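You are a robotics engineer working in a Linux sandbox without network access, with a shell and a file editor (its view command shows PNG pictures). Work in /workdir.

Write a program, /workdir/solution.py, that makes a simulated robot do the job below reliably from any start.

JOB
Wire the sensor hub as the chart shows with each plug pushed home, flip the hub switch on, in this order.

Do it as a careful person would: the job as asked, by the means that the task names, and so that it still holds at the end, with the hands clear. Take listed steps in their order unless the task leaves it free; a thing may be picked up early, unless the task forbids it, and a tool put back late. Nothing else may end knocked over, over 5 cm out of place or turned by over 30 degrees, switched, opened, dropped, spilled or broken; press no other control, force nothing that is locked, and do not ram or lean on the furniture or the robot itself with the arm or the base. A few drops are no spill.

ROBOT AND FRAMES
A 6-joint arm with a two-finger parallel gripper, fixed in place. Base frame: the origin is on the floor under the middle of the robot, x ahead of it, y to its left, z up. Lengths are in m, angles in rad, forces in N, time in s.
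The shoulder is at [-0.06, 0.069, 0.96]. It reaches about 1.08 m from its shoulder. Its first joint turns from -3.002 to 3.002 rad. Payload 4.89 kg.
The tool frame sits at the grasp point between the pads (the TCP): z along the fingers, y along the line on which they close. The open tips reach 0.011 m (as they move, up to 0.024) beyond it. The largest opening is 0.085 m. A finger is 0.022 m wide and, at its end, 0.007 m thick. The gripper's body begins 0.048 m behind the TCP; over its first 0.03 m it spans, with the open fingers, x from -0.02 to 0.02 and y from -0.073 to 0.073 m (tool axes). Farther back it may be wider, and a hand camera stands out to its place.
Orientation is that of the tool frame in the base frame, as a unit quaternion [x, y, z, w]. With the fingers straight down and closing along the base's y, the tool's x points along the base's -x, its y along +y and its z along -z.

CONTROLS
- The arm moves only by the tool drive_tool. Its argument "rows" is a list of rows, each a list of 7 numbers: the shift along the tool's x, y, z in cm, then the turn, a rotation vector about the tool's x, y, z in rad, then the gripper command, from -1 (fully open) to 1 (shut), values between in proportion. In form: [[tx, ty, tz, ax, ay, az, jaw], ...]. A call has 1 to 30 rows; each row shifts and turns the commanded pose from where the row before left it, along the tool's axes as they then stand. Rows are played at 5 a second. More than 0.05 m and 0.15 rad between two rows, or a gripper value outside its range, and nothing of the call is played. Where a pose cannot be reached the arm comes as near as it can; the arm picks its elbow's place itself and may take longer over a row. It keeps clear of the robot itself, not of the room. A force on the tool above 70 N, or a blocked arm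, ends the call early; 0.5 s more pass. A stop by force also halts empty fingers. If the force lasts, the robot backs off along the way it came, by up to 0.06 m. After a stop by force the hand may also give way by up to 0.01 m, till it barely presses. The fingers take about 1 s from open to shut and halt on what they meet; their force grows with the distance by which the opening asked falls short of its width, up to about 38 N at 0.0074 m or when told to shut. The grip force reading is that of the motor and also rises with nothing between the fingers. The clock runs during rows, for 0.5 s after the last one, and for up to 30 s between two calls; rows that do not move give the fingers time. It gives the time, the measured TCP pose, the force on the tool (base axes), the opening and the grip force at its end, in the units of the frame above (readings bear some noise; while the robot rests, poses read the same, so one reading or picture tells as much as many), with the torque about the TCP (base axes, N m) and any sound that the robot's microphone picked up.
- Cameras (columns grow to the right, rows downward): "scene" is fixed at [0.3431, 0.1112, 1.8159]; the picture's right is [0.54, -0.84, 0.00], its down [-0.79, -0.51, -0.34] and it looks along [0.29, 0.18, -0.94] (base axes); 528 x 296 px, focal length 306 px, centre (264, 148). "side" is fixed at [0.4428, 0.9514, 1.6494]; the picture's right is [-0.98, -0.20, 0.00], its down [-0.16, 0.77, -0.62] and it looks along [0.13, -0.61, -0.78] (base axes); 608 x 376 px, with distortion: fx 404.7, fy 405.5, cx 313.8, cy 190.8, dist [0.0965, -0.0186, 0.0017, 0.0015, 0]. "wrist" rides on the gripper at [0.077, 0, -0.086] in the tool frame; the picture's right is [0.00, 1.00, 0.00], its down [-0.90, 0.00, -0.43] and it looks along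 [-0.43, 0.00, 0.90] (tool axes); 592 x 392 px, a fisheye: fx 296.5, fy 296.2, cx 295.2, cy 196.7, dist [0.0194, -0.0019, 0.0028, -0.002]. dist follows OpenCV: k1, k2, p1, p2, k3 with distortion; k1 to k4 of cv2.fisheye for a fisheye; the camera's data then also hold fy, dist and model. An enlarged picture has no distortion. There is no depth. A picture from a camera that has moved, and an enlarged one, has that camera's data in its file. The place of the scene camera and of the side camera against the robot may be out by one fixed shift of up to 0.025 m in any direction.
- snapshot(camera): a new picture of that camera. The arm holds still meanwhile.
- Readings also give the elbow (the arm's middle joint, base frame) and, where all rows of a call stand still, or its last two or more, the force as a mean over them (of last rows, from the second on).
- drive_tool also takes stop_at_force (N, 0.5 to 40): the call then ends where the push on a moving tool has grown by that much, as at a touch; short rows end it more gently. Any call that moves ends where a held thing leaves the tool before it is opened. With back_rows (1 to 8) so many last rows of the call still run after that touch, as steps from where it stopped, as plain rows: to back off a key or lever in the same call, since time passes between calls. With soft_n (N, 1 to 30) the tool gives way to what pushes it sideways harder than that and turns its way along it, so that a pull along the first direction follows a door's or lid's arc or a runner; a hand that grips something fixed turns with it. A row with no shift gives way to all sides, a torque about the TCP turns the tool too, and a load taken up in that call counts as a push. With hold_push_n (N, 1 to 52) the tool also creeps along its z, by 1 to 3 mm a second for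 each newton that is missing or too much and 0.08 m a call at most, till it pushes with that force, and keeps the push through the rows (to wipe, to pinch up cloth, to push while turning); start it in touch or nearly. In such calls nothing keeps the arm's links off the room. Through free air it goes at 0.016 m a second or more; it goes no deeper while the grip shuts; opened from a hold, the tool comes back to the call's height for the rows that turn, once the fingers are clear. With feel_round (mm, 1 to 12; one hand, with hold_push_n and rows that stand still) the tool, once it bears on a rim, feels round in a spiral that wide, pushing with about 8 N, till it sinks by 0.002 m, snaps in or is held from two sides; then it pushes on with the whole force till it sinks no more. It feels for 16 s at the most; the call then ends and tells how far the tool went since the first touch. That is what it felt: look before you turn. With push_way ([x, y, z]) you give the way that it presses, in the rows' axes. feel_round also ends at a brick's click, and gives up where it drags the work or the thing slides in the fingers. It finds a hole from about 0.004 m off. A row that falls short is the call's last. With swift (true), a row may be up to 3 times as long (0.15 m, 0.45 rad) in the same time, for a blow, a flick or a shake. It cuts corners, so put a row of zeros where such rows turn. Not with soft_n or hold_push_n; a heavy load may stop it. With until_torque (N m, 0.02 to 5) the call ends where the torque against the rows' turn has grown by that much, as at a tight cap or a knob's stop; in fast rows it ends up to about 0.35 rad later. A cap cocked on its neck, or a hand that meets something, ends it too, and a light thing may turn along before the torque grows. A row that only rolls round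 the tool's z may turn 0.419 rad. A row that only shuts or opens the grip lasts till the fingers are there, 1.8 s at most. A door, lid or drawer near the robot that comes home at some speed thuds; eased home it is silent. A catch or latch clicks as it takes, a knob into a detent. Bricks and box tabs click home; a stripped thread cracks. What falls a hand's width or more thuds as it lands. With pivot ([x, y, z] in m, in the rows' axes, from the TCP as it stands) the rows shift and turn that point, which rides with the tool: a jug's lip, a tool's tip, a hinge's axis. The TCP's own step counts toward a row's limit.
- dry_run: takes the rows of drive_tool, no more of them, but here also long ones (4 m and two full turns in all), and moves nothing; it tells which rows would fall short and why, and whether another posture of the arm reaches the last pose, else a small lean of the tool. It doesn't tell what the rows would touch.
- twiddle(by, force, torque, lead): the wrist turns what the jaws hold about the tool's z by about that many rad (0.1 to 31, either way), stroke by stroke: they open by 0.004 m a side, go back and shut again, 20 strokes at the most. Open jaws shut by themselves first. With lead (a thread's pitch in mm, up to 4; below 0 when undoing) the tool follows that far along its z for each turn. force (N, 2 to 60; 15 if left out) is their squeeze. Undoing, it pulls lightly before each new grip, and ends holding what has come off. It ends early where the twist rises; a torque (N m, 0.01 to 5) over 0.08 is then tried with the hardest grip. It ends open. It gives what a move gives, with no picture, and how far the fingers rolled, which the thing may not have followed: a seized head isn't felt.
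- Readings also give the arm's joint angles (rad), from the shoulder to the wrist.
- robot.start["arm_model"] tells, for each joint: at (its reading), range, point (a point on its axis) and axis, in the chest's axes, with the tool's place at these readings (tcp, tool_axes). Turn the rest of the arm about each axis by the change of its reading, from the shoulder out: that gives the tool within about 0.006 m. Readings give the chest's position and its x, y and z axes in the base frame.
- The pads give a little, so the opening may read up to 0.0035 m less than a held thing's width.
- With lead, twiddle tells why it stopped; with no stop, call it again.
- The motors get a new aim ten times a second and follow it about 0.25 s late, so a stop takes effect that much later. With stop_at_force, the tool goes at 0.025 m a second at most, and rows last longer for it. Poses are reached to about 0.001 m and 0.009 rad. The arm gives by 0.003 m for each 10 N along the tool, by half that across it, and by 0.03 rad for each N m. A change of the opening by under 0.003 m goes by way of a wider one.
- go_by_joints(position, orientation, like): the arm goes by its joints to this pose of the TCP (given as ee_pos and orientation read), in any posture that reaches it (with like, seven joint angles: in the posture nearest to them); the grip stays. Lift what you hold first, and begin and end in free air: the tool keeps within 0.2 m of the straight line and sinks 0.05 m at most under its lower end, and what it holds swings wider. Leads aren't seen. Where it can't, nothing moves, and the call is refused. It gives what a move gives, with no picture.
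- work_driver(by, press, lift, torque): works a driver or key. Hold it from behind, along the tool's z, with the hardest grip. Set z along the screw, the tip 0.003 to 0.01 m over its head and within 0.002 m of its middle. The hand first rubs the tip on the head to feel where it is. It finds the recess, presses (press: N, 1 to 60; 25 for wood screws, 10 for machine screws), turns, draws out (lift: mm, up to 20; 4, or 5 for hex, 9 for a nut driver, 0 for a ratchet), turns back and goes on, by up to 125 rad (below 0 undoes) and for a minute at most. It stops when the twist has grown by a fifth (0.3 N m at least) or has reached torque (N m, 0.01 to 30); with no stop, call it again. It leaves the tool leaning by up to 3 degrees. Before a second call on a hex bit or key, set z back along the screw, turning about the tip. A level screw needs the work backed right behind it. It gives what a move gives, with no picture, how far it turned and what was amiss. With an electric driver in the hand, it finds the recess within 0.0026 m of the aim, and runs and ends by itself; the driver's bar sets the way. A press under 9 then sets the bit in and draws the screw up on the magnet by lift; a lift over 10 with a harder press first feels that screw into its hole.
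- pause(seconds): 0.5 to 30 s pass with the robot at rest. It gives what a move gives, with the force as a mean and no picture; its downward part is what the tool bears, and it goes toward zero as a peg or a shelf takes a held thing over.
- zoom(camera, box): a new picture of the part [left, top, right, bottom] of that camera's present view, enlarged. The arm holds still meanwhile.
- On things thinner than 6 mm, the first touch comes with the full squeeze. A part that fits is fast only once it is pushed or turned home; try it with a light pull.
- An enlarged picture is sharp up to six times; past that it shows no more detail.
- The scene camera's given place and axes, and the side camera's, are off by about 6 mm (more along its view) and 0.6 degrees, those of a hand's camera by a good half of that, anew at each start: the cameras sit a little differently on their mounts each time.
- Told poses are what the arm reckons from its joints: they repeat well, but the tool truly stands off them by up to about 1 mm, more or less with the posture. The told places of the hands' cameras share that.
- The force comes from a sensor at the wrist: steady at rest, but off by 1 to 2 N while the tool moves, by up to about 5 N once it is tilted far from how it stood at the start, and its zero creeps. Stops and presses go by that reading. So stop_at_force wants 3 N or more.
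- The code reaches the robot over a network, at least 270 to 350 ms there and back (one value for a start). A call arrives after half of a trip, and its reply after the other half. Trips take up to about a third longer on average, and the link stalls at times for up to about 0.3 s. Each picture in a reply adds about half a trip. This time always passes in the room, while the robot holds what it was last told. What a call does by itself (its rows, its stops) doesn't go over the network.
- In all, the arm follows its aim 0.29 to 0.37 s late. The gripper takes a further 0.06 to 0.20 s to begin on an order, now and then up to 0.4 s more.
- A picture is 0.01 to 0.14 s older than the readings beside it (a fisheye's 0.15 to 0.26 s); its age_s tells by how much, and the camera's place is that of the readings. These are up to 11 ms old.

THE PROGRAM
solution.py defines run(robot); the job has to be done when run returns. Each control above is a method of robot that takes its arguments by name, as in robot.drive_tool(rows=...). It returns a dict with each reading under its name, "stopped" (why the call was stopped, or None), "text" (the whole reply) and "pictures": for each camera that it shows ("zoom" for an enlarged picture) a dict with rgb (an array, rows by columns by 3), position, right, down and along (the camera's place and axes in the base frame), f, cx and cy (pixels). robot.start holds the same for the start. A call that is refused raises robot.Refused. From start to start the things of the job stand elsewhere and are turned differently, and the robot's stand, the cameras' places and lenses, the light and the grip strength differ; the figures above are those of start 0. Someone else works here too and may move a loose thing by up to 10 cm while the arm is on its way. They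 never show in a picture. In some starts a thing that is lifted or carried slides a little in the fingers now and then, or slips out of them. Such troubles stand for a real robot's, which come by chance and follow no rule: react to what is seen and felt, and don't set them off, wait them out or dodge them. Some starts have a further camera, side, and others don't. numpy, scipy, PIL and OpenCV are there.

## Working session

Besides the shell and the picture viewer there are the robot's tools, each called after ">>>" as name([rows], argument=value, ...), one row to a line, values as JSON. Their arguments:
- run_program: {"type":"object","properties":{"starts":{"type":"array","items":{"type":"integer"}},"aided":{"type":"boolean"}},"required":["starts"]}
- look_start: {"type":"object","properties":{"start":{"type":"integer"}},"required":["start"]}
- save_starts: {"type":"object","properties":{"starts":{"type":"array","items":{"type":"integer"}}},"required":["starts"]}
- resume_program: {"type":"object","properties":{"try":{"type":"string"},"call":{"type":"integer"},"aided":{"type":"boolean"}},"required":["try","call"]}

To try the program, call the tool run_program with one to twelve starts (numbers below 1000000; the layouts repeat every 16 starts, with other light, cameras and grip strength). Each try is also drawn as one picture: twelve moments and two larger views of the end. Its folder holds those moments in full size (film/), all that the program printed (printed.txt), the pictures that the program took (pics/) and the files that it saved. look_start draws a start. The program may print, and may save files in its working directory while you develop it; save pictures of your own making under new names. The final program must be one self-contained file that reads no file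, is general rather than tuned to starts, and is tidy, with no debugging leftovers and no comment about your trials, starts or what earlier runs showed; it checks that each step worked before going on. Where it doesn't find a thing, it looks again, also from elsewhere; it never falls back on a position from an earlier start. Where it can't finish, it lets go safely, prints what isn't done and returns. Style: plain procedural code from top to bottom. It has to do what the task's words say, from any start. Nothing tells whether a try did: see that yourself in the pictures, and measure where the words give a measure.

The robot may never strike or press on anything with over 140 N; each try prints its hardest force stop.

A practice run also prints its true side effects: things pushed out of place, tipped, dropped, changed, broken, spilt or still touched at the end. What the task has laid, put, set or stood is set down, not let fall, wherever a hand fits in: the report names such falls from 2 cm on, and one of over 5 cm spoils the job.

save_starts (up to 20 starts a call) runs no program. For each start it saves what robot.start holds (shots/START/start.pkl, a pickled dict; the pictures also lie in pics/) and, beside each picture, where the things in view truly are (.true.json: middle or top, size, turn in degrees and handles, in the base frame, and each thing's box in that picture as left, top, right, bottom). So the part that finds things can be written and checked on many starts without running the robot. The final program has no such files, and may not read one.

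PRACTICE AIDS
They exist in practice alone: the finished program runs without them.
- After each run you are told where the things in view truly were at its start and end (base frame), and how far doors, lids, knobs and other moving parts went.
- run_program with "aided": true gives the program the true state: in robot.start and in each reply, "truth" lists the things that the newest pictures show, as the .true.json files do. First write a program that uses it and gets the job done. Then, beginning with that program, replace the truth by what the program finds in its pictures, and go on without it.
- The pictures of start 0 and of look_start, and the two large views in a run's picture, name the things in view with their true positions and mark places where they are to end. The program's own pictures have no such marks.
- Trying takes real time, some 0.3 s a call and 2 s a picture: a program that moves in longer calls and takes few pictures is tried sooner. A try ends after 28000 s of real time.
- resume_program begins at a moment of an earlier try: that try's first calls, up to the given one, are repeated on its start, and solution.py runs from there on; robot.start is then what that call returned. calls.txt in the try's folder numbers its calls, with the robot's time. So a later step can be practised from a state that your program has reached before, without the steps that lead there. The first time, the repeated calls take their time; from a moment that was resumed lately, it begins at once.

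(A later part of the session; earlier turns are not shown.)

```bash
cd /workdir; cat dev/parts/p4.py dev/parts/p5.py; cat dev/parts/dbg_log.py; cat dev/lg.sh
```

```text
# ---------------------------------------------------------------- choosing a hold

def obstacle_points(cell):
    """Points on the faces of the row, on what stands on top of it and on the plugs in their sockets."""
    along = np.arange(cell["sockets"][0] - 0.035, cell["sockets"][-1] + 0.035, 0.01)
    profile = [(0.0, z) for z in np.linspace(0.01, BOX_HEIGHT, 6)] + [(0.018, 0.10), (0.018, TOPPER_HEIGHT)]
    points = [(x, y, z) for x, z in profile for y in along]
    for y in cell["plugged"]:
        points += [(-x, y + side * BODY_HALF_WIDTH, SOCKET_HEIGHT + BODY_HALF_WIDTH)
                   for x in (0.0, 0.01, 0.02, 0.03) for side in (-1, 1)]
        points += [(-x, y, SOCKET_HEIGHT) for x in (0.04, 0.05)]
    return np.array(points)


def hand_fits(cell, obstacles, position, axes, opening, margin):
    """Whether the hand reaches this pose and, come along its fingers, keeps clear of the obstacle points."""
    x, y, z = ((obstacles - position) @ axes).T
    height = TIP_REACH - z
    half = opening / 2
    across = np.interp(height, [0, 0.0375, 0.052, 0.095], [half + FINGER_THICKNESS, half + 0.015, half + 0.032, 0.066])
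    depth = np.select([height < 0.042, height < 0.10], [PAD_HALF_WIDTH, 0.019], 0.04)
    fingers = (height > -margin) & (np.abs(y) < across + margin) & (np.abs(x) < depth + margin)
    camera = (height > 0.085) & (np.abs(y) < 0.04) & (x > 0) & (x < 0.105)
    return in_reach(cell, position - 0.01 * axes[:, 2], axes) and not (fingers | camera).any()


def clutter_at(plug, point, yaw, half_width):
    """What is in the way of fingers at this point: a cost, and whether they come down on a cable."""
    bench = plug["bench"]
    if "thick" not in bench:
        bench["thick"] = opened(bench["things"], 4)
        bench["cables"] = {colour: opened(mask, 1) for colour, mask in bench["colours"].items()}
    along, across = np.mgrid[-0.012:0.0121:0.001, -0.024:0.0241:0.001]
    points = point + along[..., None] * heading(yaw) + across[..., None] * heading(yaw + 90)
    beside = (np.abs(across) > half_width + 0.003) & (np.abs(across) < GRASP_OPENING / 2 + 0.009)
    inside = beside & (np.abs(across) < GRASP_OPENING / 2 + 0.003)
    over = (np.abs(across) < half_width) & ((points - plug["middle"]) @ heading(plug["yaw"]) < 0.013)
    things, thick = on_map(bench, bench["things"], points), on_map(bench, bench["thick"], points)
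    crossing = sum(on_map(bench, mask, points) for colour, mask in bench["cables"].items() if colour != plug["colour"])
    care = 1 if half_width > CABLE_RADIUS else 4
    cost = 40 * thick[beside].mean() + care * (2 * things[beside].mean() + 3 * things[inside].mean())
    return cost + 30 * (crossing * over).mean() * 3, things[beside].mean() > 0.01


def hand_pose(cell, obstacles, point, yaw, pitch, floor):
    """A pose for taking hold round a point, its tips over the floor, rolled as little as the obstacles allow."""
    corners = np.array([(x * PAD_HALF_WIDTH, y * (GRASP_OPENING / 2 + FINGER_THICKNESS), TIP_REACH)
                        for x in (-1, 1) for y in (-1, 1)])
    for roll in sorted(range(-24, 25, 4), key=abs):
        axes = turn(heading(yaw), roll) @ hand_axes(yaw, pitch)
        position = point - GRIP_DEPTH * axes[:, 2]
        rise = max(floor - (position + corners @ axes.T)[:, 2].min(), 0) / -axes[2, 2]
        position -= rise * axes[:, 2]
        if rise < 0.0075 and hand_fits(cell, obstacles, position, axes, GRASP_OPENING, 0.003):
            return {"position": position, "axes": axes, "yaw": yaw, "point": point,
                    "cost": abs(roll) / 12 + 100 * rise + 2 * repeats(cell, point)}
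    return None


def repeats(cell, point):
    """How often the fingers have gone to this point already."""
    return sum(np.linalg.norm(point - other) < 0.005 for other in cell["tried"])


def wrist_yaws(cell, point, yaw, lean):
    """The ways in which the wrist can take up a yaw, or nearly."""
    least, most = yaw_limits(cell, point, hand_axes(yaw, lean))
    return [np.clip(way, least, most) for way in wrapped(yaw) + np.array([-360, 0, 360]) if least - 13 < way < most + 13]


def body_holds(cell, plug, socket, middle_yaw):
    """The holds on a plug's body. Those that are ready serve for plugging in, the others to lay it out anew."""
    obstacles = obstacle_points(cell)
    home = np.array([-BODY_HALF_LENGTH, socket, SOCKET_HEIGHT])
    holds = []
    for offset in (-0.001, -0.004, -0.007, 0.002, 0.008, 0.014, -0.014, -0.020):
        point = plug["middle"] + offset * plug_axes(plug["yaw"], plug["pitch"])[:, 0]
        clutter, on_cable = clutter_at(plug, point, plug["yaw"], BODY_HALF_WIDTH)
        for way, lean in ((1, LEAN), (1, 5), (1, 25), (-1, 0), (-1, LEAN)):
            tilt = np.clip(lean + way * plug["pitch"], -25, 35)
            lean = tilt - way * plug["pitch"]
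            grip = (offset * X - GRIP_DEPTH * hand_axes(0, lean)[:, 2])
            ready = way > 0 and abs(offset + 0.0025) < 0.005 and 0 < lean < 30 and in_reach(
                cell, home + grip, hand_axes(0, lean))
            for yaw in wrist_yaws(cell, point, plug["yaw"] + 90 * (1 - way), tilt):
                hold = hand_pose(cell, obstacles, point, yaw, tilt, 0.004 if on_cable else 0.001)
                if hold:
                    hold["cost"] += clutter + 40 * abs(offset + 0.001) + abs(lean - LEAN) / 15
                    hold["cost"] += (abs(yaw - middle_yaw) > 180) + (0 if ready else 3.5)
                    holds.append({**hold, "ready": ready, "lean": lean, "grip": grip, "way": way})
    return holds


def cable_holds(cell, plug, first, last, best):
    """The holds on a plug's cable, from the first to the last centimetre behind its boot."""
    obstacles = obstacle_points(cell)
    holds = []
    for k, (point, cable_yaw) in list(enumerate(cable_track(plug, last)))[first:]:
        clutter, _ = clutter_at(plug, point, cable_yaw, CABLE_RADIUS)
        if on_map(plug["bench"], plug["bench"]["top"], point[None] - 0.01 * X)[0] > 0.5:
            hold = hand_pose(cell, obstacles, point, wrapped(2 * cable_yaw) / 2, 0, 0.0)
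            if hold and hold["position"][2] < TIP_REACH + 0.002:
                hold["cost"] += 4.5 + clutter + 0.3 * abs(k - best)
                holds.append({**hold, "ready": False, "way": 0})
    return holds


def cheapest(holds):
    return min(holds, key=lambda hold: hold["cost"], default=None)


# ---------------------------------------------------------------- choosing the next step

def hanging_line(cell, colour):
    """Points along where a lead lies, seen from above, once both its plugs are in."""
    right, left = cell["wiring"][colour]
    depth = 0.02 + np.sqrt((LEAD_LENGTH / 2 - 0.005) ** 2 - ((left - right) / 2) ** 2)
    part = np.sin(np.linspace(-np.pi / 2, np.pi / 2, 60))
    x = -0.04 - (depth - 0.04) * (1 - part ** 2)
    return np.column_stack([x, (right + left) / 2 + part * (left - right) / 2, 0 * x])


def room_needed(cell, pair, colours, gap):
    """How far along y to draw a lead back so that these other leads won't come to lie on its plugs.

    A lead whose sockets are behind it must also come out from under them, or it would hook round them.
    """
    back = -np.sign(sum(heading(plug["yaw"])[1] for plug in pair))
    behind = back * (np.mean(cell["wiring"][pair[0]["colour"]]) - pair[0]["middle"][1]) > 0
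    line = np.vstack([hanging_line(cell, colour) for colour in colours])
    for shift in back * np.arange(0, 0.26, 0.01):
        ways = np.vstack([line - plug["middle"] * [1, 1, 0] - shift * Y for plug in pair])
        blocked = behind and ((np.abs(ways[:, 0]) < gap) & (back * ways[:, 1] > 0)).any()
        if np.linalg.norm(ways, axis=1).min() > gap and not blocked:
            return shift
    return 0.0


def next_lead(cell, plugs):
    """A lead that is begun comes first, then those near the sockets, unless plugs lie before their sockets."""
    def cost(colour):
        own = [plug["middle"][0] for plug in plugs if plug["colour"] == colour]
        free = free_sockets(cell, colour)
        delay = 0.7 * cell["setbacks"].count(colour) + 3 * (len(free) - len(own))
        if len(free) == 1:
            return delay - 5
        others = [plug["middle"] for plug in plugs if plug["colour"] != colour]
        return delay - 12 * np.mean(own) + sum(np.exp(-((y - socket) / 0.09) ** 2) * np.clip(1 + x / 0.17, 0, 1)
                                               for x, y, _ in others for socket in free)

    return min({plug["colour"] for plug in plugs}, key=cost)


def next_plug(cell, pair):
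    """The plug of a lead to take next, its socket, and the middle of the yaws from which it turns without a loop.

    The left plug goes to the left socket. The one with the longer way goes first: that opens the lead's
    bend and draws its twin after it, towards the sockets and away from the bench's edge.
    """
    right, left = cell["wiring"][pair[0]["colour"]]
    free = free_sockets(cell, pair[0]["colour"])
    if len(free) == 1:
        return pair[0], free[0], 110 if free[0] == left else -110
    leftwards = sum(heading(plug["yaw"] + 90) for plug in pair)
    pair = sorted(pair, key=lambda plug: plug["middle"] @ leftwards)
    if np.mean([plug["middle"][1] for plug in pair]) < (right + left) / 2:
        return pair[-1], left, 0
    return pair[0], right, 0


# ---------------------------------------------------------------- handling plugs

def heard(cell, sound):
    return any(sound in line for line in cell["heard"])


def holds_body(cell):
    return abs(cell["reading"]["width"] - 2 * BODY_HALF_WIDTH) < 0.0022


def let_go(cell):
    """Opens the fingers a little and draws them back along their own way."""
    set_opening(cell, max(GRASP_OPENING, cell["reading"]["width"] + 0.003))
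    shift_by(cell, -0.04 * tool_pose(cell)[1][:, 2], 2)
    rest(cell)


def take(cell, hold):
    """Closes the fingers at a hold. Tells whether they have what they went for."""
    position, axes = hold["position"], hold["axes"]
    cell["tried"].append(hold["point"])
    cell["opening"] = GRASP_OPENING
    travel(cell, position - 0.035 * axes[:, 2], hold["yaw"], axes)
    move(cell, (position, axes), step=0.005, stop_at_force=8)
    if tool_pose(cell)[0][2] < position[2] + 0.005:
        set_opening(cell, SHUT)
        rest(cell)
        width = cell["reading"]["width"]
        if holds_body(cell) if hold["ready"] else 0.0015 < width < (0.018 if hold["way"] else 0.006):
            return True
    let_go(cell)
    return False


def set_down(cell):
    """Lowers what the fingers hold to the bench and leaves it there."""
    position, axes = tool_pose(cell)
    move(cell, (position * [1, 1, 0] + (TIP_REACH + 0.004) * Z, axes), step=0.005, stop_at_force=5)
    let_go(cell)


def carry(cell, hold, goal, yaw, axes, height):
    """Takes what is held to a pose: first low, out from under other leads, then turning at the given height."""
    start = tool_pose(cell)[0]
    low = min(height, CARRY_HEIGHT)
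    poses = []
    for along, inward, turned, z in ((0, 0, 0, low - 0.02), (0.22, 0.6, 0, low), (0.45, 1, 0.25, height),
                                     (0.65, 1, 0.6, height), (0.9, 1, 1, height), (1, 1, 1, goal[2])):
        x, y, _ = start + (goal - start) * [inward, along, 0]
        poses.append((np.array([x, y, max(z, start[2])]), between(hold["axes"], hold["yaw"], axes, yaw, turned)))
    return move(cell, *poses, step=0.015, stop_at_force=SNAG_FORCE)


def drag(cell, hold, goal, yaw):
    """Takes what is held low over the bench to a new place and leaves it there."""
    start, axes = tool_pose(cell)
    lifted = max(start[2], TIP_REACH) + 0.02
    move(cell, (np.append(start[:2], lifted), axes),
         *[(np.append(start[:2] + part * (goal[:2] - start[:2]), lifted),
            between(axes, hold["yaw"], hand_axes(yaw), yaw, part)) for part in (0.5, 1)],
         step=0.015, stop_at_force=SNAG_FORCE)
    set_down(cell)


def draw_back(cell, pair, shift):
    """Draws a whole lead along the bench by its cable, held near its bend."""
    middle = np.mean([plug["middle"] - 0.11 * heading(plug["yaw"]) for plug in pair], 0) * [1, 1, 0]
    bench = bench_map(look_at(cell, middle, 0.38 * Z, SURVEY_BOX), middle, 0.2)
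    plugs = loose_plugs(cell, bench, [pair[0]["colour"]])
    hold = cheapest([hold for plug in plugs for hold in cable_holds(cell, plug, 8, 18, 16)])
    if hold and take(cell, hold):
        outer = np.mean([plug["middle"][0] for plug in pair]) < -0.12
        x = np.clip(hold["point"][0], -0.2, -0.16 if outer else -0.07)
        drag(cell, hold, np.array([x, hold["point"][1] + shift]), 90 * np.sign(hold["yaw"]))


def lay_out(cell, plug, hold):
    """Takes a plug, or draws it by its cable, to a clear spot where the hand gets at it better."""
    bench = plug["bench"]
    crowd = cv2.GaussianBlur((bench["things"] | ~bench["top"]).astype(np.float32), (0, 0), 14)
    shifts = np.array([length * heading(way) for length in (0.05, 0.07, 0.09) for way in range(0, 360, 20)])
    spots = plug["middle"] + shifts
    costs = 4 * on_map(bench, crowd, spots) + 10 * np.abs(spots[:, 0] + 0.14) + 5 * np.linalg.norm(shifts, axis=1)
    costs += 10 * (hold["point"][0] + shifts[:, 0] > LANE)
    for y in cell["wiring"][plug["colour"]]:
        if y in cell["plugged"]:
            costs += 30 * np.maximum(np.linalg.norm(spots - y * Y, axis=1) - 0.7 * LEAD_LENGTH, 0)
    if not hold["way"]:
        away = hold["point"] - plug["middle"]
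        costs -= 2 * shifts @ away / np.linalg.norm(shifts, axis=1) / np.linalg.norm(away)
    twist = np.clip(-wrapped(plug["yaw"]), -45, 45) if hold["way"] else 0
    drag(cell, hold, hold["point"] + shifts[costs.argmin()], np.clip(hold["yaw"] + twist, -130, 130))


def line_up(cell, pose, hole):
    """Lines the held plug up with a hole, as level as the hand has room for. Tells whether that worked."""
    position, axes = tool_pose(cell)
    pin = pose[:3] + (PLUG_HALF_LENGTH - 0.003) * plug_axes(0, pose[3])[:, 0]
    obstacles = obstacle_points(cell)
    for left_over in (0, 3, -3, 6, -6, 9, -9):
        level = turn(Y, pose[3] - left_over)
        home = hole + (PIN_LENGTH - 0.003) * X + level @ (position - pin)
        if hand_fits(cell, obstacles, home, level @ axes, 2 * BODY_HALF_WIDTH, 0.001):
            return move(cell, (home - (PIN_LENGTH + 0.004) * X, level @ axes), step=0.01)
    return False


def push_home(cell):
    """Pushes the lined-up plug in, feeling for the hole if the pin meets its rim."""
    before = len(cell["heard"])
    shift_by(cell, (PIN_LENGTH + 0.010) * X, 8, stop_at_force=PUSH_FORCE)
    if not any("snap" in line for line in cell["heard"][before:]) and holds_body(cell):
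        way = [float(value) for value in X @ tool_pose(cell)[1]]
        drive(cell, [np.zeros(6)] * 5, hold_push_n=PUSH_FORCE, feel_round=4, push_way=way)
    return any("snap" in line for line in cell["heard"][before:])


def plug_in(cell, colour, hold, socket):
    """Carries the held plug to its socket and pushes it home, or else lays it down again."""
    axes = hand_axes(0, hold["lean"])
    lane = np.array([LANE, socket, CARRY_HEIGHT])
    front = np.array([-PLUG_HALF_LENGTH - 0.028, socket, SOCKET_HEIGHT])
    swings = len(free_sockets(cell, colour)) == 2
    if carry(cell, hold, lane, 0, axes, SWING_HEIGHT if swings else CARRY_HEIGHT):
        for _ in range(3):
            move(cell, (front + hold["grip"], axes), step=0.015)
            if not holds_body(cell):
                break
            view = look(cell, HAND_BOX)
            pose = plug_seen(view, colour, np.append(front, 0), [0.012, 0.002, 0.009, 25])
            if pose is None or not line_up(cell, pose, hole_seen(view, socket)):
                break
            if push_home(cell):
                cell["plugged"][socket] = colour
                let_go(cell)
                return True
            shift_by(cell, -0.02 * X, 3)
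            rest(cell)
        move(cell, (lane - 0.02 * X, hand_axes(0, 5)), step=0.015)
    set_down(cell)
    return False


def check_socket(cell, socket):
    """Looks whether a plug still sits home. One that has crept out is pushed in again."""
    colour = cell["plugged"].pop(socket)
    home = np.array([-BODY_HALF_LENGTH, socket, SOCKET_HEIGHT])
    for aside in (0.0, 0.015, -0.015):
        view = look_at(cell, home, [-0.10, aside, 0.17], SOCKET_BOX)
        pose = plug_seen(view, colour, np.append(home - 0.005 * X, 0), [0.008, 0.003, 0, 0])
        if pose is not None and pose[0] > home[0] - 0.0025:
            cell["plugged"][socket] = colour
            return
        if pose is not None:
            axes = hand_axes(0, LEAN)
            hold = {"position": pose[:3] - GRIP_DEPTH * axes[:, 2], "axes": axes, "yaw": 0, "point": pose[:3]}
            if take(cell, {**hold, "ready": True}):
                shift_by(cell, (home[0] - pose[0] + 0.006) * X, 6, stop_at_force=PUSH_FORCE)
                let_go(cell)


def make_room(cell, plugs, colour):
    """Draws back one lead whose plugs this lead would come to lie on. Tells whether there was one."""
    for other in COLOURS:
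        pair = [plug for plug in plugs if plug["colour"] == other]
        if other != colour and len(pair) == 2 and cell["drawn"].count((other, colour)) < 2:
            if room_needed(cell, pair, [colour], 0.03):
                cell["drawn"].append((other, colour))
                draw_back(cell, pair, room_needed(cell, pair, [colour], 0.06) or room_needed(cell, pair, [colour], 0.03))
                return True
    return False


def wire_up(cell):
    """Plugs in lead after lead until a look at each socket finds its plug home."""
    for attempt in range(MOST_ATTEMPTS):
        if heard(cell, "pop") or len(cell["plugged"]) == SOCKET_COUNT:
            cell["heard"].clear()
            for socket in sorted(cell["plugged"]):
                check_socket(cell, socket)
        missing = [colour for colour in COLOURS if free_sockets(cell, colour)]
        if not missing:
            return
        plugs = survey(cell, missing, 0.04 * (attempt % 3 - 1))
        if not plugs:
            continue
        colour = next_lead(cell, plugs)
        if len(free_sockets(cell, colour)) == 2 and make_room(cell, plugs, colour):
            continue
        plug, socket, middle_yaw = next_plug(cell, [plug for plug in plugs if plug["colour"] == colour])
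        plug = close_look(cell, plug)
        hold = plug and cheapest(body_holds(cell, plug, socket, middle_yaw) + cable_holds(cell, plug, 1, 10, 2))
        if hold and take(cell, hold):
            if not hold["ready"]:
                lay_out(cell, plug, hold)
            elif plug_in(cell, colour, hold, socket):
                continue
        cell["setbacks"].append(colour)
    raise Trouble("not all leads are plugged in")


# ---------------------------------------------------------------- the job

def run(robot):
    cell = {"robot": robot, "reading": robot.start, "opening": FULL_OPENING, "heard": [],
            "mount": np.zeros(6), "origin": np.array([0, 0, ROUGH_BENCH_HEIGHT]), "axes": np.eye(3),
            "plugged": {}, "tried": [], "setbacks": [], "drawn": []}
    try:
        find_row(cell)
        cell["sockets"], labels = measure_sockets(cell)
        cell["wiring"] = read_chart(cell, cell["sockets"], labels)
        wire_up(cell)
    except Trouble as trouble:
        print("Not done:", trouble)


import pickle as _pk, time as _time, traceback as _tb
_LOG = []; _F = open("log.txt", "w"); _C = {}
def _fmt(v):
    if isinstance(v, dict): return "{" + " ".join(f"{k}={_fmt(x)}" for k, x in v.items() if k not in ("bench", "axes", "position", "grip")) + "}"
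    if isinstance(v, np.ndarray): return "[" + " ".join(f"{x*1000:.1f}" if abs(x) < 1 and not (v.size == 4 and i == 3) else f"{x:.1f}" for i, x in enumerate(v.ravel()[:10])) + "]"
    if isinstance(v, (list, tuple)): return "(" + " ".join(_fmt(x) for x in v) + ")"
    if isinstance(v, (float, np.floating)): return f"{v:.3f}" if abs(v) < 1 else f"{v:.1f}"
    return str(v)
def _say(*a):
    _F.write(f"{_C.get('t',0):6.1f} c{_C.get('n',0):<4d}" + " ".join(x if isinstance(x, str) else _fmt(x) for x in a) + "\n"); _F.flush()
class _Proxy:
    def __init__(s, r): s.r = r; s.start = r.start; s.Refused = r.Refused
    def __getattr__(s, name):
        def call(**k):
            out = getattr(s.r, name)(**k); _C["n"] = _C.get("n", 0) + 1; _C["t"] = out.get("t", _C.get("t", 0))
            if name == "zoom":
                p = dict(out["pictures"]["zoom"]); p["rgb"] = cv2.imencode(".jpg", p["rgb"][..., ::-1], [1, 97, cv2.IMWRITE_JPEG_SAMPLING_FACTOR, cv2.IMWRITE_JPEG_SAMPLING_FACTOR_444])[1]
                c = _C.get("cell"); _C["truth"] = out.get("truth")
                _LOG.append(dict(n=_C["n"], box=tuple(k["box"]), pic=p, truth=out.get("truth"), cell={x: (dict(c[x]) if x == "plugged" else c[x]) for x in c if x in ("origin", "axes", "mount", "plugged", "sockets", "wiring")}, pose=tool_pose(c)))
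            else:
                h = [l for l in out["text"].splitlines() if "heard" in l]
                if out["stopped"] or h or len(k) > 1:
                    c = dict(_C["cell"]); c["reading"] = out
                    _say("     ", ",".join(x for x in k if x != "rows"), "|", str(out["stopped"])[:90], *h, tool_pose(c)[0], "F", " ".join(f"{x:.0f}" for x in out["contact_force"]), "w", f"{out['width']*1000:.1f}")
            return out
        return call
def _true(colour, near):
    c = _C["cell"]; t = [(np.array(x["centre"]) - c["origin"]) @ c["axes"] for x in _C.get("truth") or [] if x["name"] == colour + " plug"]
    return min(t, key=lambda p: np.linalg.norm(p - near[:3])) - near[:3] if t else None
def _wrap(name, show):
    f = globals()[name]
    def g(*a, **k):
        if a and isinstance(a[0], dict) and "robot" in a[0]: _C["cell"] = a[0]
        out = f(*a, **k); s = show(a, out)
        if s is not None: _say(name, *s)
        return out
    globals()[name] = g
_wrap("find_row", lambda a, o: [])
_wrap("measure_sockets", lambda a, o: [o[0]])
_wrap("read_chart", lambda a, o: [])
_wrap("survey", lambda a, o: [f"{p['colour'][0]}({p['middle'][0]*1000:.0f},{p['middle'][1]*1000:.0f},{p['yaw']:.0f};{p['score']:.2f})" for p in sorted(o, key=lambda p: p["colour"])])
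_wrap("next_plug", lambda a, o: [o[0]["colour"], o[0]["middle"][:2], o[1], o[2]])
_wrap("draw_back", lambda a, o: [a[1][0]["colour"], a[2]])
_wrap("hole_seen", lambda a, o: [o - [0, a[1], .04]])
_wrap("close_look", lambda a, o: [o, "err", o and _true(o["colour"], o["middle"])])
_wrap("take", lambda a, o: [o, a[1], "tilt", round(float(np.degrees(np.arccos(min(1, -a[1]["axes"][2, 2]))))), "w", a[0]["reading"]["width"] * 1000])
_wrap("lay_out", lambda a, o: [tool_pose(a[0])[0]])
_wrap("fit_outline", lambda a, o: None if len(a[1][0]) == 48 else [o, "rel", o[0] - np.array(a[2]), "err", min((e for e in (_true(c, o[0]) for c in COLOURS) if e is not None), key=np.linalg.norm, default=None)])
_wrap("line_up", lambda a, o: None if o else [o])
_wrap("plug_in", lambda a, o: [a[1], o])
_run = run
def run(robot):
    try: _run(_Proxy(robot))
    except Exception: _say(_tb.format_exc()); print(_tb.format_exc()[-600:])
    c = _C["cell"]; print("plugged", len(c["plugged"]), "setbacks", c["setbacks"], "t", _C.get("t"))
    _pk.dump(_LOG, open("log.pkl", "wb"))
#!/bin/bash
# lg.sh dir from to : brief log
awk -v a=${2:-0} -v b=${3:-99999} '$1>=a && $1<=b' $1/log.txt | grep -v 'stop_at_force | None \[' | sed -e 's/the force on the tool changed by.*commanded pos[a-z ]*/touch /' -e 's/stopped in row/row/' -e 's/colour=//; s/middle=//; s/\.000//g' -e 's/hold_push_n,feel_round,push_way/feel/' | cut -c1-${4:-200}
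```

>>> run_program(starts=[50,51,52,53], aided=true)

```text
start 50: the program ran to its end; ended at 973 s after 402 calls; force stops 0; side effects: none; picture: runs/009_start50/film.png
truly, at the start (base frame, m): green lead middle [0.702, 0.077, 0.743]; green plug middle [0.653, 0.202, 0.747], turned 111.0 degrees; green plug middle [0.69, 0.216, 0.747], turned 107.0 degrees; yellow lead middle [0.474, -0.014, 0.738]; yellow plug middle [0.526, 0.113, 0.747], turned -65.0 degrees; yellow plug middle [0.56, 0.093, 0.747], turned -38.0 degrees; blue lead middle [0.539, 0.679, 0.743]; blue plug middle [0.528, 0.542, 0.747], turned 94.0 degrees; blue plug middle [0.568, 0.544, 0.747], turned 101.0 degrees; red lead middle [0.658, 0.44, 0.743]; red plug middle [0.625, 0.308, 0.747], turned 78.0 degrees; red plug middle [0.665, 0.301, 0.747], turned 78.0 degrees; white lead middle [0.61, 0.348, 0.744]; white plug middle [0.617, 0.477, 0.747], turned 103.0 degrees; white plug middle [0.656, 0.48, 0.747], turned 89.0 degrees; hub switch middle [0.79, 0.235, 0.823], turned to 0.0 degrees (shut 0.0, open 90.0)
truly, at the end (base frame, m): green lead middle [0.616, 0.407, 0.757]; green plug middle [0.725, 0.549, 0.78], turned 79.0 degrees; green plug middle [0.725, 0.26, 0.78], turned -27.0 degrees; yellow lead middle [0.642, 0.362, 0.769]; yellow plug middle [0.725, 0.469, 0.78], turned -60.0 degrees; yellow plug middle [0.725, 0.38, 0.78], turned 11.0 degrees; blue lead middle [0.628, 0.239, 0.775]; blue plug middle [0.725, 0.13, 0.78], turned 75.0 degrees; blue plug middle [0.725, 0.34, 0.78], turned 90.0 degrees; red lead middle [0.623, 0.159, 0.762]; red plug middle [0.725, 0.22, 0.78], turned -118.0 degrees; red plug middle [0.725, 0.05, 0.78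], turned 120.0 degrees; white lead middle [0.637, 0.145, 0.764]; white plug middle [0.725, 0.3, 0.78], turned -47.0 degrees; white plug middle [0.725, -0.029, 0.78], turned 93.0 degrees; hub switch middle [0.79, 0.235, 0.823], turned to 0.0 degrees (shut 0.0, open 90.0)
truly, parts that move: hub switch turns from 0 (shut) to 90 (open) degrees: 0 at the start, 0 to 0 on the way, 0 at the end
plugged 10 setbacks ['red', 'red'] t 972.2

start 51: the program ran to its end; ended at 1163 s after 481 calls; force stops 0; side effects: none; picture: runs/009_start51/film.png
truly, at the start (base frame, m): green lead middle [0.838, -0.085, 0.743]; green plug middle [0.802, 0.048, 0.747], turned 96.0 degrees; green plug middle [0.841, 0.053, 0.747], turned 99.0 degrees; yellow lead middle [0.767, -0.161, 0.743]; yellow plug middle [0.709, -0.034, 0.747], turned 100.0 degrees; yellow plug middle [0.747, -0.025, 0.747], turned 112.0 degrees; blue lead middle [0.678, 0.551, 0.743]; blue plug middle [0.708, 0.416, 0.747], turned 116.0 degrees; blue plug middle [0.743, 0.43, 0.747], turned 124.0 degrees; red lead middle [0.737, 0.445, 0.745]; red plug middle [0.792, 0.316, 0.747], turned 103.0 degrees; red plug middle [0.823, 0.341, 0.747], turned 88.0 degrees; white lead middle [0.752, 0.104, 0.743]; white plug middle [0.755, 0.242, 0.747], turned 79.0 degrees; white plug middle [0.794, 0.235, 0.747], turned 82.0 degrees; hub switch middle [0.94, 0.135, 0.823], turned to 0.0 degrees (shut 0.0, open 90.0)
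truly, at the end (base frame, m): green lead middle [0.764, 0.307, 0.759]; green plug middle [0.875, 0.45, 0.78], turned 5.0 degrees; green plug middle [0.875, 0.16, 0.78], turned 45.0 degrees; yellow lead middle [0.751, 0.355, 0.763]; yellow plug middle [0.875, 0.37, 0.781], turned -170.0 degrees; yellow plug middle [0.875, 0.28, 0.781], turned -157.0 degrees; blue lead middle [0.791, 0.083, 0.782]; blue plug middle [0.875, 0.03, 0.78], turned 130.0 degrees; blue plug middle [0.875, 0.239, 0.78], turned 153.0 degrees; red lead middle [0.785, 0.089, 0.767]; red plug middle [0.875, -0.049, 0.78], turned 170.0 degrees; red plug middle [0.875, 0.12, 0.78], turned -117.0 degrees; white lead middle [0.811, 0.033, 0.777]; white plug middle [0.875, -0.13, 0.78], turned 90.0 degrees; white plug middle [0.875, 0.2, 0.779], turned 15.0 degrees; hub switch middle [0.94, 0.135, 0.823], turned to 0.0 degrees (shut 0.0, open 90.0)
truly, parts that move: hub switch turns from 0 (shut) to 90 (open) degrees: 0 at the start, 0 to 0 on the way, 0 at the end
plugged 10 setbacks ['green', 'green', 'red', 'yellow', 'white'] t 1162.5

start 52: the program ran to its end; ended at 882 s after 381 calls; force stops 0; side effects: none; picture: runs/009_start52/film.png
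truly, at the start (base frame, m): green lead middle [0.714, 0.093, 0.743]; green plug middle [0.721, 0.23, 0.747], turned 78.0 degrees; green plug middle [0.76, 0.223, 0.747], turned 80.0 degrees; yellow lead middle [0.551, -0.096, 0.743]; yellow plug middle [0.588, 0.037, 0.747], turned 9.0 degrees; yellow plug middle [0.625, 0.021, 0.747], turned 7.0 degrees; blue lead middle [0.625, 0.568, 0.743]; blue plug middle [0.617, 0.43, 0.747], turned 96.0 degrees; blue plug middle [0.657, 0.434, 0.747], turned 103.0 degrees; red lead middle [0.774, 0.498, 0.743]; red plug middle [0.733, 0.377, 0.747], turned 59.0 degrees; red plug middle [0.768, 0.358, 0.747], turned 87.0 degrees; white lead middle [0.567, 0.216, 0.743]; white plug middle [0.572, 0.354, 0.747], turned 79.0 degrees; white plug middle [0.611, 0.347, 0.747], turned 81.0 degrees; hub switch middle [0.84, 0.185, 0.823], turned to 0.0 degrees (shut 0.0, open 90.0)
truly, at the end (base frame, m): green lead middle [0.664, 0.355, 0.761]; green plug middle [0.775, 0.5, 0.78], turned 142.0 degrees; green plug middle [0.775, 0.21, 0.78], turned -179.0 degrees; yellow lead middle [0.642, 0.376, 0.76]; yellow plug middle [0.775, 0.42, 0.78], turned 130.0 degrees; yellow plug middle [0.775, 0.33, 0.78], turned -174.0 degrees; blue lead middle [0.651, 0.185, 0.758]; blue plug middle [0.775, 0.08, 0.779], turned 179.0 degrees; blue plug middle [0.775, 0.29, 0.78], turned -28.0 degrees; red lead middle [0.649, 0.071, 0.758]; red plug middle [0.774, 0.0, 0.78], turned 98.0 degrees; red plug middle [0.775, 0.17, 0.78], turned 29.0 degrees; white lead middle [0.675, 0.087, 0.77]; white plug middle [0.775, 0.25, 0.78], turned 173.0 degrees; white plug middle [0.775, -0.08, 0.78], turned 126.0 degrees; hub switch middle [0.84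, 0.185, 0.823], turned to 0.0 degrees (shut 0.0, open 90.0)
truly, parts that move: hub switch turns from 0 (shut) to 90 (open) degrees: 0 at the start, 0 to 0 on the way, 0 at the end
plugged 10 setbacks ['yellow', 'white'] t 881.9

start 53: the program ran to its end; ended at 810 s after 355 calls; force stops 0; side effects: none; picture: runs/009_start53/film.png
truly, at the start (base frame, m): green lead middle [0.622, 0.128, 0.743]; green plug middle [0.649, 0.263, 0.747], turned 69.0 degrees; green plug middle [0.687, 0.25, 0.747], turned 73.0 degrees; yellow lead middle [0.484, 0.048, 0.741]; yellow plug middle [0.531, 0.178, 0.747], turned -47.0 degrees; yellow plug middle [0.567, 0.159, 0.748], turned 60.0 degrees; blue lead middle [0.547, 0.694, 0.743]; blue plug middle [0.538, 0.556, 0.747], turned 95.0 degrees; blue plug middle [0.578, 0.56, 0.747], turned 103.0 degrees; red lead middle [0.697, 0.52, 0.743]; red plug middle [0.635, 0.402, 0.747], turned 63.0 degrees; red plug middle [0.67, 0.383, 0.747], turned 62.0 degrees; white lead middle [0.581, 0.274, 0.743]; white plug middle [0.545, 0.407, 0.747], turned 95.0 degrees; white plug middle [0.585, 0.412, 0.747], turned 99.0 degrees; hub switch middle [0.79, 0.285, 0.823], turned to 0.0 degrees (shut 0.0, open 90.0)
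truly, at the end (base frame, m): green lead middle [0.615, 0.455, 0.758]; green plug middle [0.725, 0.6, 0.78], turned 79.0 degrees; green plug middle [0.725, 0.31, 0.78], turned -39.0 degrees; yellow lead middle [0.591, 0.478, 0.76]; yellow plug middle [0.725, 0.52, 0.78], turned 160.0 degrees; yellow plug middle [0.725, 0.43, 0.78], turned 170.0 degrees; blue lead middle [0.629, 0.289, 0.778]; blue plug middle [0.725, 0.18, 0.781], turned 6.0 degrees; blue plug middle [0.725, 0.39, 0.781], turned 90.0 degrees; red lead middle [0.621, 0.149, 0.758]; red plug middle [0.725, 0.1, 0.78], turned -146.0 degrees; red plug middle [0.725, 0.27, 0.78], turned -113.0 degrees; white lead middle [0.624, 0.176, 0.764]; white plug middle [0.725, 0.35, 0.78], turned -1.0 degrees; white plug middle [0.725, 0.02, 0.781], turned -175.0 degrees; hub switch middle [0.79, 0.285, 0.823], turned to 0.0 degrees (shut 0.0, open 90.0)
truly, parts that move: hub switch turns from 0 (shut) to 90 (open) degrees: 0 at the start, 0 to 0 on the way, 0 at the end
plugged 10 setbacks ['red', 'yellow'] t 809.9
```

```bash
cd /workdir
cp -r dev/parts dev/parts_v2; dev/lg.sh runs/009_start51 0 2000 220
```

```text
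   2.3 c2   find_row
  21.9 c14  measure_sockets [-267.5 -187.6 -107.5 -17.5 22.5 62.4 102.4 142.3 232.3 312.2]
  25.8 c16  read_chart
  41.0 c22  survey b(-182,278,-68;0.97) b(-146,293,-64;0.97) g(-88,-91,96;0.91) g(-48,-86,96;0.89) r(-97,178,-60;0.94) r(-66,203,-60;0.91) w(-135,105,80;0.95) w(-95,98,80;0.91) y(-143,-161,108;0.92) y(-181,-171,108;0.89)
  56.2 c28  take True {yaw=84.0 point=[-172.3 -86.4 2.0] cost=4.8 ready=False way=0} tilt 0 w 4.0
  65.2 c30        stop_at_force | row 5: touch [-171.6 -206.2 35.4] F 0 0 1 w 4.0
  71.0 c34  draw_back white -0.120
  84.1 c40  survey b(-182,278,-68;0.98) b(-146,293,-64;0.96) g(-88,-92,96;0.92) g(-48,-87,96;0.90) r(-98,180,-60;0.94) r(-67,204,-60;0.93) w(-156,-14,88;1.00) w(-119,-11,84;1.00) y(-117,-246,148;0.91) y(-182,-169,108;0.7
  84.1 c40  next_plug green [-88.0 -91.6] 0.312 0
  92.1 c44  close_look {green [-88.4 -89.4 9.7] yaw=97.1 pitch=1.4 score=0.943} err [1.7 -0.2 -1.7]
 103.2 c48  take True {yaw=97.1 point=[-88.3 -90.4 9.7] cost=0 ready=True lean=15.0 way=1} tilt 16 w 14.8
 128.9 c52  fit_outline ([-57.1 312.2 38.8 -0.8] 0.605) rel [-2.1 0.0 -1.2 -0.8] err [2.3 0.2 0.3]
 128.9 c52  hole_seen [0.0 0.4 0.1]
 134.8 c54        stop_at_force | row 8: touch : snap [-19.9 312.4 60.2] F -1 0 1 w 14.8
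 139.1 c57  plug_in green True
 150.2 c63  survey b(-182,278,-68;1.00) b(-146,293,-64;0.91) g(-44,52,-40;0.79) r(-98,180,-60;0.95) r(-66,205,-60;0.94) w(-156,-14,88;1.00) w(-119,-12,84;0.98) y(-117,-246,148;0.92) y(-182,-169,108;0.72)
 150.2 c63  next_plug green [-44.0 52.4] 0.022 -110
 157.1 c67  close_look {green [-44.7 52.8 8.9] yaw=-41.0 pitch=2.4 score=0.901} err [1.0 -0.4 -0.8]
 167.3 c71  take True {yaw=-41.0 point=[-45.5 53.5 8.9] cost=0 ready=True lean=15.0 way=1} tilt 17 w 14.8
 174.6 c74  fit_outline ([-66.4 22.0 48.2 -15.0] 0.417) rel [-11.4 -0.5 8.2 -15.0] err [12.7 0.4 -9.1]
 174.6 c74  hole_seen [0.0 0.0 0.2]
 174.6 c74  line_up False
 181.1 c76        stop_at_force | row 13: the force on the tool changed by as much as was asked; the commanded po [-94.9 23.1 31.9] F 0 -0 1 w 14.8
 186.8 c80  plug_in green False
 199.2 c86  survey b(-182,278,-68;0.97) b(-147,294,-64;0.94) g(-35,81,-32;0.76) r(-66,203,-60;0.93) r(-97,178,-60;0.91) w(-156,-13,88;0.99) w(-119,-11,84;0.96) y(-117,-245,148;0.84) y(-183,-169,108;0.70)
 199.2 c86  next_plug green [-35.0 81.4] 0.022 -110
 206.3 c90  close_look {green [-35.4 80.5 9.7] yaw=-33.3 pitch=2.6 score=0.834} err [1.6 -0.1 -1.6]
 215.9 c94  take True {yaw=-33.3 point=[-36.2 81.1 9.6] cost=0 ready=True lean=15.0 way=1} tilt 18 w 14.8
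 223.9 c97  fit_outline ([-66.9 21.8 48.3 -15.0] 0.413) rel [-11.9 -0.7 8.3 -15.0] err [13.1 -0.4 -9.2]
 223.9 c97  hole_seen [0.0 0.0 0.1]
 223.9 c97  line_up False
 230.4 c99        stop_at_force | row 12: the force on the tool changed by as much as was asked; the commanded po [-94.9 23.2 31.9] F 0 -0 1 w 14.8
 236.1 c103 plug_in green False
 248.3 c109 survey b(-182,278,-68;0.99) b(-146,293,-64;0.96) g(-69,34,-52;0.84) r(-98,180,-60;0.93) r(-66,203,-60;0.94) w(-156,-14,88;1.01) w(-119,-11,84;1.00) y(-117,-246,148;0.85) y(-182,-169,108;0.71)
 248.3 c109 next_plug green [-68.8 33.8] 0.022 -110
 255.4 c113 close_look {green [-69.3 34.4 8.6] yaw=-52.0 pitch=1.2 score=0.905} err [1.5 -0.9 -0.5]
 265.6 c117 take True {yaw=-52.0 point=[-69.9 35.1 8.5] cost=0 ready=True lean=15.0 way=1} tilt 16 w 14.8
 272.8 c120 fit_outline ([-55.9 22.1 39.0 -0.8] 0.585) rel [-0.9 -0.4 -1.0 -0.8] err [2.2 -0.6 0.1]
 272.8 c120 hole_seen [0.0 0.0 0.1]
 278.8 c122       stop_at_force | row 8: touch : snap [-20.8 22.4 60.0] F -2 0 2 w 14.8
 283.2 c125 plug_in green True
 294.9 c131 survey b(-182,277,-68;1.00) b(-146,293,-64;0.92) r(-98,180,-60;0.95) r(-66,205,-60;0.94) w(-156,-14,88;1.00) w(-120,-10,84;0.99) y(-117,-246,148;0.89) y(-182,-170,108;0.72)
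 312.0 c137 take True {yaw=-84.0 point=[-140.6 -359.2 2.0] cost=4.8 ready=False way=0} tilt 0 w 4.0
 322.9 c142 draw_back yellow -0.040
 335.8 c148 survey b(-182,278,-68;0.98) b(-146,293,-64;0.92) r(-97,178,-60;0.94) r(-66,203,-60;0.94) w(-156,-13,88;1.00) w(-119,-11,84;0.96) y(-118,-243,120;0.91) y(-171,-209,96;0.66)
 352.0 c154 take True {yaw=88.0 point=[-129.7 -203.8 2.0] cost=4.8 ready=False way=0} tilt 0 w 3.2
 369.8 c159 draw_back white -0.220
 382.3 c165 survey b(-182,278,-68;0.99) b(-146,293,-64;0.94) r(-98,180,-60;0.92) r(-67,204,-60;0.91) w(-179,-218,84;0.95) w(-161,-228,92;0.89) y(-113,-236,92;0.94) y(-181,-263,100;0.83)
 382.3 c165 next_plug red [-98.0 180.4] -0.188 0
 388.6 c169 close_look {red [-97.6 179.6 8.2] yaw=-60.4 pitch=1.1 score=0.954} err [0.8 -1.2 -0.1]
 398.9 c173 take True {yaw=-60.4 point=[-98.1 180.5 8.2] cost=0.023 ready=True lean=15.0 way=1} tilt 16 w 14.8
 423.4 c177 fit_outline ([-68.3 -189.0 49.8 -15.0] 0.436) rel [-13.3 -1.4 9.8 -15.0] err [14.6 0.4 -10.7]
 423.4 c177 hole_seen [0.0 0.2 0.1]
 423.4 c177 line_up False
 430.1 c179       stop_at_force | row 13: the force on the tool changed by as much as was asked; the commanded po [-94.5 -188.0 31.3] F 0 -0 1 w 14.8
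 436.6 c183 plug_in red False
 447.1 c189 survey b(-182,268,-64;0.89) b(-157,252,-76;0.87) r(-68,-179,-40;0.90) r(-24,108,40;0.92) w(-179,-219,84;0.93) w(-161,-228,92;0.91) y(-113,-236,96;0.96) y(-181,-263,100;0.81)
 447.1 c189 next_plug red [-68.2 -179.2] -0.188 0
 455.2 c193 close_look {red [-68.7 -179.6 10.0] yaw=-42.0 pitch=-0.173 score=0.865} err [0.9 0.0 -1.9]
 465.1 c197 take True {yaw=-42.0 point=[-69.4 -178.9 10.0] cost=0 ready=True lean=15.0 way=1} tilt 15 w 14.8
 478.6 c200 fit_outline ([-56.7 -187.8 38.2 1.0] 0.599) rel [-1.7 -0.2 -1.8 1.0] err [2.0 -0.7 -0.2]
 478.6 c200 hole_seen [0.0 0.2 0.1]
 484.7 c202       stop_at_force | row 8: touch : snap [-20.0 -187.3 60.8] F -3 1 1 w 14.8
 489.0 c205 plug_in red True
 500.3 c211 survey b(-182,268,-64;0.92) b(-157,250,-76;0.79) r(-26,110,36;0.93) w(-161,-228,92;0.93) w(-179,-216,84;0.87) y(-113,-235,92;0.92) y(-182,-262,100;0.79)
 500.3 c211 next_plug red [-26.0 110.4] -0.018 110
 506.9 c215 close_look {red [-26.9 108.4 12.5] yaw=35.2 pitch=-10.9 score=0.965} err [0.2 -0.9 -1.5]
 516.6 c219 take True {yaw=35.2 point=[-32.5 104.4 13.9] cost=1.2 ready=True lean=25.0 way=1} tilt 15 w 15.2
 526.4 c222 fit_outline ([-57.3 -17.7 37.7 1.2] 0.580) rel [-2.3 -0.2 -2.3 1.2] err [2.5 0.1 0.4]
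 526.4 c222 hole_seen [0.0 0.2 0.0]
 532.5 c224       stop_at_force | row 8: touch : snap [-28.3 -17.5 60.3] F -2 1 1 w 14.8
 536.7 c227 plug_in red True
 547.6 c233 survey b(-182,267,-64;0.92) b(-157,249,-80;0.81) w(-178,-218,84;0.94) w(-159,-228,88;0.90) y(-113,-236,96;0.92) y(-180,-263,100;0.82)
 547.6 c233 next_plug yellow [-180.5 -263.0] 0.232 0
 555.9 c237 close_look {yellow [-181.9 -263.7 18.5] yaw=101.9 pitch=19.6 score=0.775} err [1.1 1.1 -10.4]
 567.7 c241 take True {yaw=101.9 point=[-182.3 -261.8 19.2] cost=7.5 ready=True lean=15.0 way=1} tilt 35 w 15.2
 597.4 c245 fit_outline ([-60.3 232.7 31.5 -18.8] 0.611) rel [-5.3 0.4 -8.5 -18.8] err [2.6 -0.2 -1.4]
 603.5 c247       stop_at_force | row 10: the force on the tool changed by as much as was asked; the commanded po [-94.8 232.6 43.9] F -0 -1 0 w 14.8
 609.2 c251 plug_in yellow False
 620.8 c257 survey b(-182,268,-64;0.92) b(-156,249,-76;0.83) w(-105,266,88;0.90) w(-204,-90,148;0.75) y(-118,-157,-64;0.88) y(-97,228,40;0.82)
 631.9 c261       stop_at_force | row 10: the force on the tool changed by as much as was asked; the commanded po [-229.8 87.8 24.9] F 0 -0 1 w 24.3
 636.3 c264 take True {yaw=52.0 point=[-229.8 87.7 2.0] cost=4.8 ready=False way=0} tilt 0 w 3.6
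 655.0 c269 draw_back yellow 0.240
 667.9 c275 survey b(-159,252,-76;0.76) b(-188,269,-60;0.70) w(-94,296,104;0.85) w(-187,-41,148;0.77) y(-137,-0,-64;0.98) y(-96,241,-32;0.83)
 683.3 c281 take True {yaw=0 point=[-245.2 285.0 2.0] cost=6.2 ready=False way=0} tilt 0 w 3.2
 695.8 c286 draw_back yellow 0.070
 702.9 c289        | None heard: thud [-84.2 60.4 283.6] F -1 -0 1 w 85.1
 707.3 c292 survey b(-188,269,-60;0.97) b(-159,251,-76;0.92) w(-94,294,100;0.94) w(-184,-38,144;0.73) y(-140,2,-60;0.92) y(-119,213,-28;0.73)
 707.3 c292 next_plug white [-94.0 294.2] -0.267 0
 715.2 c296 close_look {white [-94.0 292.0 9.1] yaw=95.4 pitch=-1.5 score=0.873} err [1.2 -0.5 -1.0]
 726.3 c300 take True {yaw=-80.6 point=[-86.0 235.2 2.0] cost=4.8 ready=False way=0} tilt 0 w 3.2
 737.4 c305 lay_out [-94.9 186.0 67.2]
 749.6 c311 survey b(-188,269,-60;0.92) b(-159,250,-76;0.85) w(-105,239,100;0.90) w(-189,-40,136;0.76) y(-140,2,-60;0.88) y(-116,208,-24;0.86)
 763.9 c317 take True {yaw=-48.0 point=[-244.3 151.8 2.0] cost=5.1 ready=False way=0} tilt 0 w 3.6
 773.2 c319       stop_at_force | row 3: touch [-200.0 281.6 40.2] F -1 -0 1 w 3.6
 779.0 c323 draw_back yellow 0.130
 792.0 c329 survey b(-188,270,-60;0.91) b(-158,252,-76;0.89) w(-114,239,104;0.97) w(-187,-33,136;0.68) y(-131,157,-84;0.92) y(-169,103,-76;0.87)
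 792.0 c329 next_plug blue [-187.5 269.6] -0.108 0
 799.8 c333 close_look {blue [-188.4 269.6 9.9] yaw=-61.7 pitch=3.6 score=0.920} err [1.6 -0.1 -1.8]
 810.1 c337 take True {yaw=-61.7 point=[-188.9 270.4 9.8] cost=0.334 ready=True lean=15.0 way=1} tilt 19 w 14.8
 836.2 c341 fit_outline ([-55.6 -106.7 35.8 -2.0] 0.578) rel [-0.6 0.8 -4.2 -2.0] err [1.9 0.2 -0.8]
 836.2 c341 hole_seen [0.0 -0.2 0.1]
 842.2 c343       stop_at_force | row 8: touch : snap [-22.4 -107.5 63.3] F -4 2 2 w 15.2
 847.3 c346 plug_in blue True
 858.1 c352 survey b(-165,233,64;0.92) w(-113,238,104;1.01) w(-186,-34,136;0.73) y(-168,81,-64;0.91) y(-132,162,-88;0.92)
 858.1 c352 next_plug blue [-165.0 233.4] 0.102 110
 864.1 c356 close_look {blue [-165.0 232.5 10.0] yaw=64.8 pitch=-1.1 score=0.954} err [1.2 -1.0 -2.0]
 874.4 c360 take True {yaw=64.8 point=[-166.7 228.8 10.1] cost=1.5 ready=True lean=15.0 way=1} tilt 14 w 15.2
 886.0 c363 fit_outline ([-58.2 102.6 34.4 6.2] 0.586) rel [-3.2 0.2 -5.6 6.2] err [2.4 -0.2 -0.3]
 886.0 c363 hole_seen [0.0 0.2 0.1]
 892.1 c365       stop_at_force | row 8: touch : snap [-19.2 102.6 65.4] F -2 0 2 w 14.8
 896.6 c368 plug_in blue True
 907.8 c374 survey w(-113,238,104;1.00) w(-188,-34,144;0.70) y(-134,163,-88;0.95) y(-168,80,-64;0.92)
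 907.8 c374 next_plug white [-113.0 238.2] -0.267 0
 915.3 c378 close_look {white [-113.3 239.8 9.9] yaw=103.1 pitch=1.4 score=0.971} err [1.5 -0.3 -1.8]
 926.5 c382 take True {yaw=103.1 point=[-113.0 238.8 9.9] cost=0.016 ready=True lean=15.0 way=1} tilt 16 w 15.2
 955.7 c386 fit_outline ([-57.8 -267.5 39.5 -0.8] 0.567) rel [-2.8 0.0 -0.5 -0.8] err [3.1 -0.1 -0.4]
 955.7 c386 hole_seen [0.0 -0.2 0.1]
 961.6 c388       stop_at_force | row 8: touch : snap [-19.5 -267.5 60.2] F -2 1 1 w 14.8
 966.2 c391 plug_in white True
 977.0 c397 survey w(-210,-55,156;0.70) y(-137,164,-88;0.97) y(-169,82,-64;0.90)
 977.0 c397 next_plug white [-210.0 -54.6] 0.062 110
 984.0 c401 close_look {white [-208.7 -53.8 12.6] yaw=146.3 pitch=5.5 score=0.764} err [-0.1 0.3 -0.5]
 996.6 c405 take True {yaw=146.3 point=[-210.3 -52.7 12.7] cost=4.5 ready=True lean=15.0 way=1} tilt 20 w 15.2
1011.2 c409 fit_outline ([-55.8 62.4 39.3 6.2] 0.521) rel [-0.8 0.0 -0.7 6.2] err [3.0 0.0 -1.2]
1011.2 c409 hole_seen [0.0 0.0 0.0]
1017.3 c411       stop_at_force | row 8: touch : snap [-16.7 62.3 61.0] F -2 0 2 w 14.8
1021.9 c414 plug_in white True
1032.9 c420 survey y(-168,81,-64;0.92) y(-137,164,-88;0.97)
1032.9 c420 next_plug yellow [-137.0 164.4] 0.232 0
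1040.1 c424 close_look {yellow [-137.6 166.9 13.3] yaw=-88.8 pitch=0.725 score=0.966} err [1.8 -0.4 -3.2]
1051.3 c428 take True {yaw=-88.8 point=[-137.6 167.9 13.3] cost=0 ready=True lean=15.0 way=1} tilt 16 w 14.8
1067.8 c432 fit_outline ([-57.9 231.9 36.8 -5.0] 0.636) rel [-2.9 -0.4 -3.2 -5.0] err [3.2 -0.4 -0.7]
1067.8 c432 hole_seen [0.0 0.2 0.0]
1073.1 c434       stop_at_force | row 5: touch [-33.2 233.0 60.5] F -2 1 -0 w 15.2
1079.0 c435       feel | row 5: it sank and bears again, or is held from two sides; the commanded pose i heard: snap [-21.2 232.5 63.4] F -2 1 -1 w 14.8
1083.2 c438 plug_in yellow True
1093.4 c444 survey y(-172,75,-72;0.93)
1093.4 c444 next_plug yellow [-172.0 75.4] 0.142 -110
1099.9 c448 close_look {yellow [-171.4 76.1 9.4] yaw=-70.9 pitch=1.2 score=0.952} err [0.6 -0.6 -1.4]
1110.6 c452 take True {yaw=-70.9 point=[-171.7 77.0 9.4] cost=0 ready=True lean=15.0 way=1} tilt 16 w 14.8
1121.4 c455 fit_outline ([-55.4 142.3 38.6 0.0] 0.597) rel [-0.4 0.0 -1.4 0.0] err [1.6 0.1 0.5]
1121.4 c455 hole_seen [0.0 0.2 0.1]
1126.7 c457       stop_at_force | row 6: touch [-32.6 142.6 59.0] F -3 0 0 w 14.8
1132.7 c458       feel | row 5: it sank and bears again, or is held from two sides; the commanded pose i heard: snap [-20.6 143.0 61.9] F -2 1 -1 w 15.2
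1136.9 c461 plug_in yellow True
1140.9 c463 fit_outline ([-14.6 -267.6 40.0 0.0] 0.464) rel [5.4 -0.2 0.0 0.0] err [0.9 0.1 1.1]
1143.4 c465 fit_outline ([-15.0 -186.0 40.0 0.0] 0.531) rel [5.0 1.6 0.0 0.0] err [1.3 -0.5 1.1]
1145.8 c467 fit_outline ([-14.8 -107.5 40.0 0.0] 0.518) rel [5.2 0.0 0.0 0.0] err [1.0 -0.0 1.1]
1148.3 c469 fit_outline ([-14.8 -17.1 40.0 0.0] 0.546) rel [5.2 0.4 0.0 0.0] err [1.0 -0.5 1.1]
1150.6 c471 fit_outline ([-14.8 22.7 40.0 0.0] 0.540) rel [5.2 0.2 0.0 0.0] err [1.0 -0.3 1.1]
1152.9 c473 fit_outline ([-15.4 62.1 40.0 0.0] 0.441) rel [4.6 -0.3 0.0 0.0] err [1.7 0.3 0.1]
1155.1 c475 fit_outline ([-14.8 101.6 40.0 0.0] 0.540) rel [5.2 -0.8 0.0 0.0] err [1.0 -0.2 1.1]
1157.4 c477 fit_outline ([-14.4 142.7 40.0 0.0] 0.540) rel [5.6 0.4 0.0 0.0] err [0.6 -0.3 2.1]
1160.0 c479 fit_outline ([-14.4 232.5 40.0 0.0] 0.570) rel [5.6 0.2 0.0 0.0] err [0.6 -0.1 2.1]
1162.5 c481 fit_outline ([-14.6 312.4 40.0 0.0] 0.561) rel [5.4 0.2 0.0 0.0] err [0.8 0.1 1.1]
```

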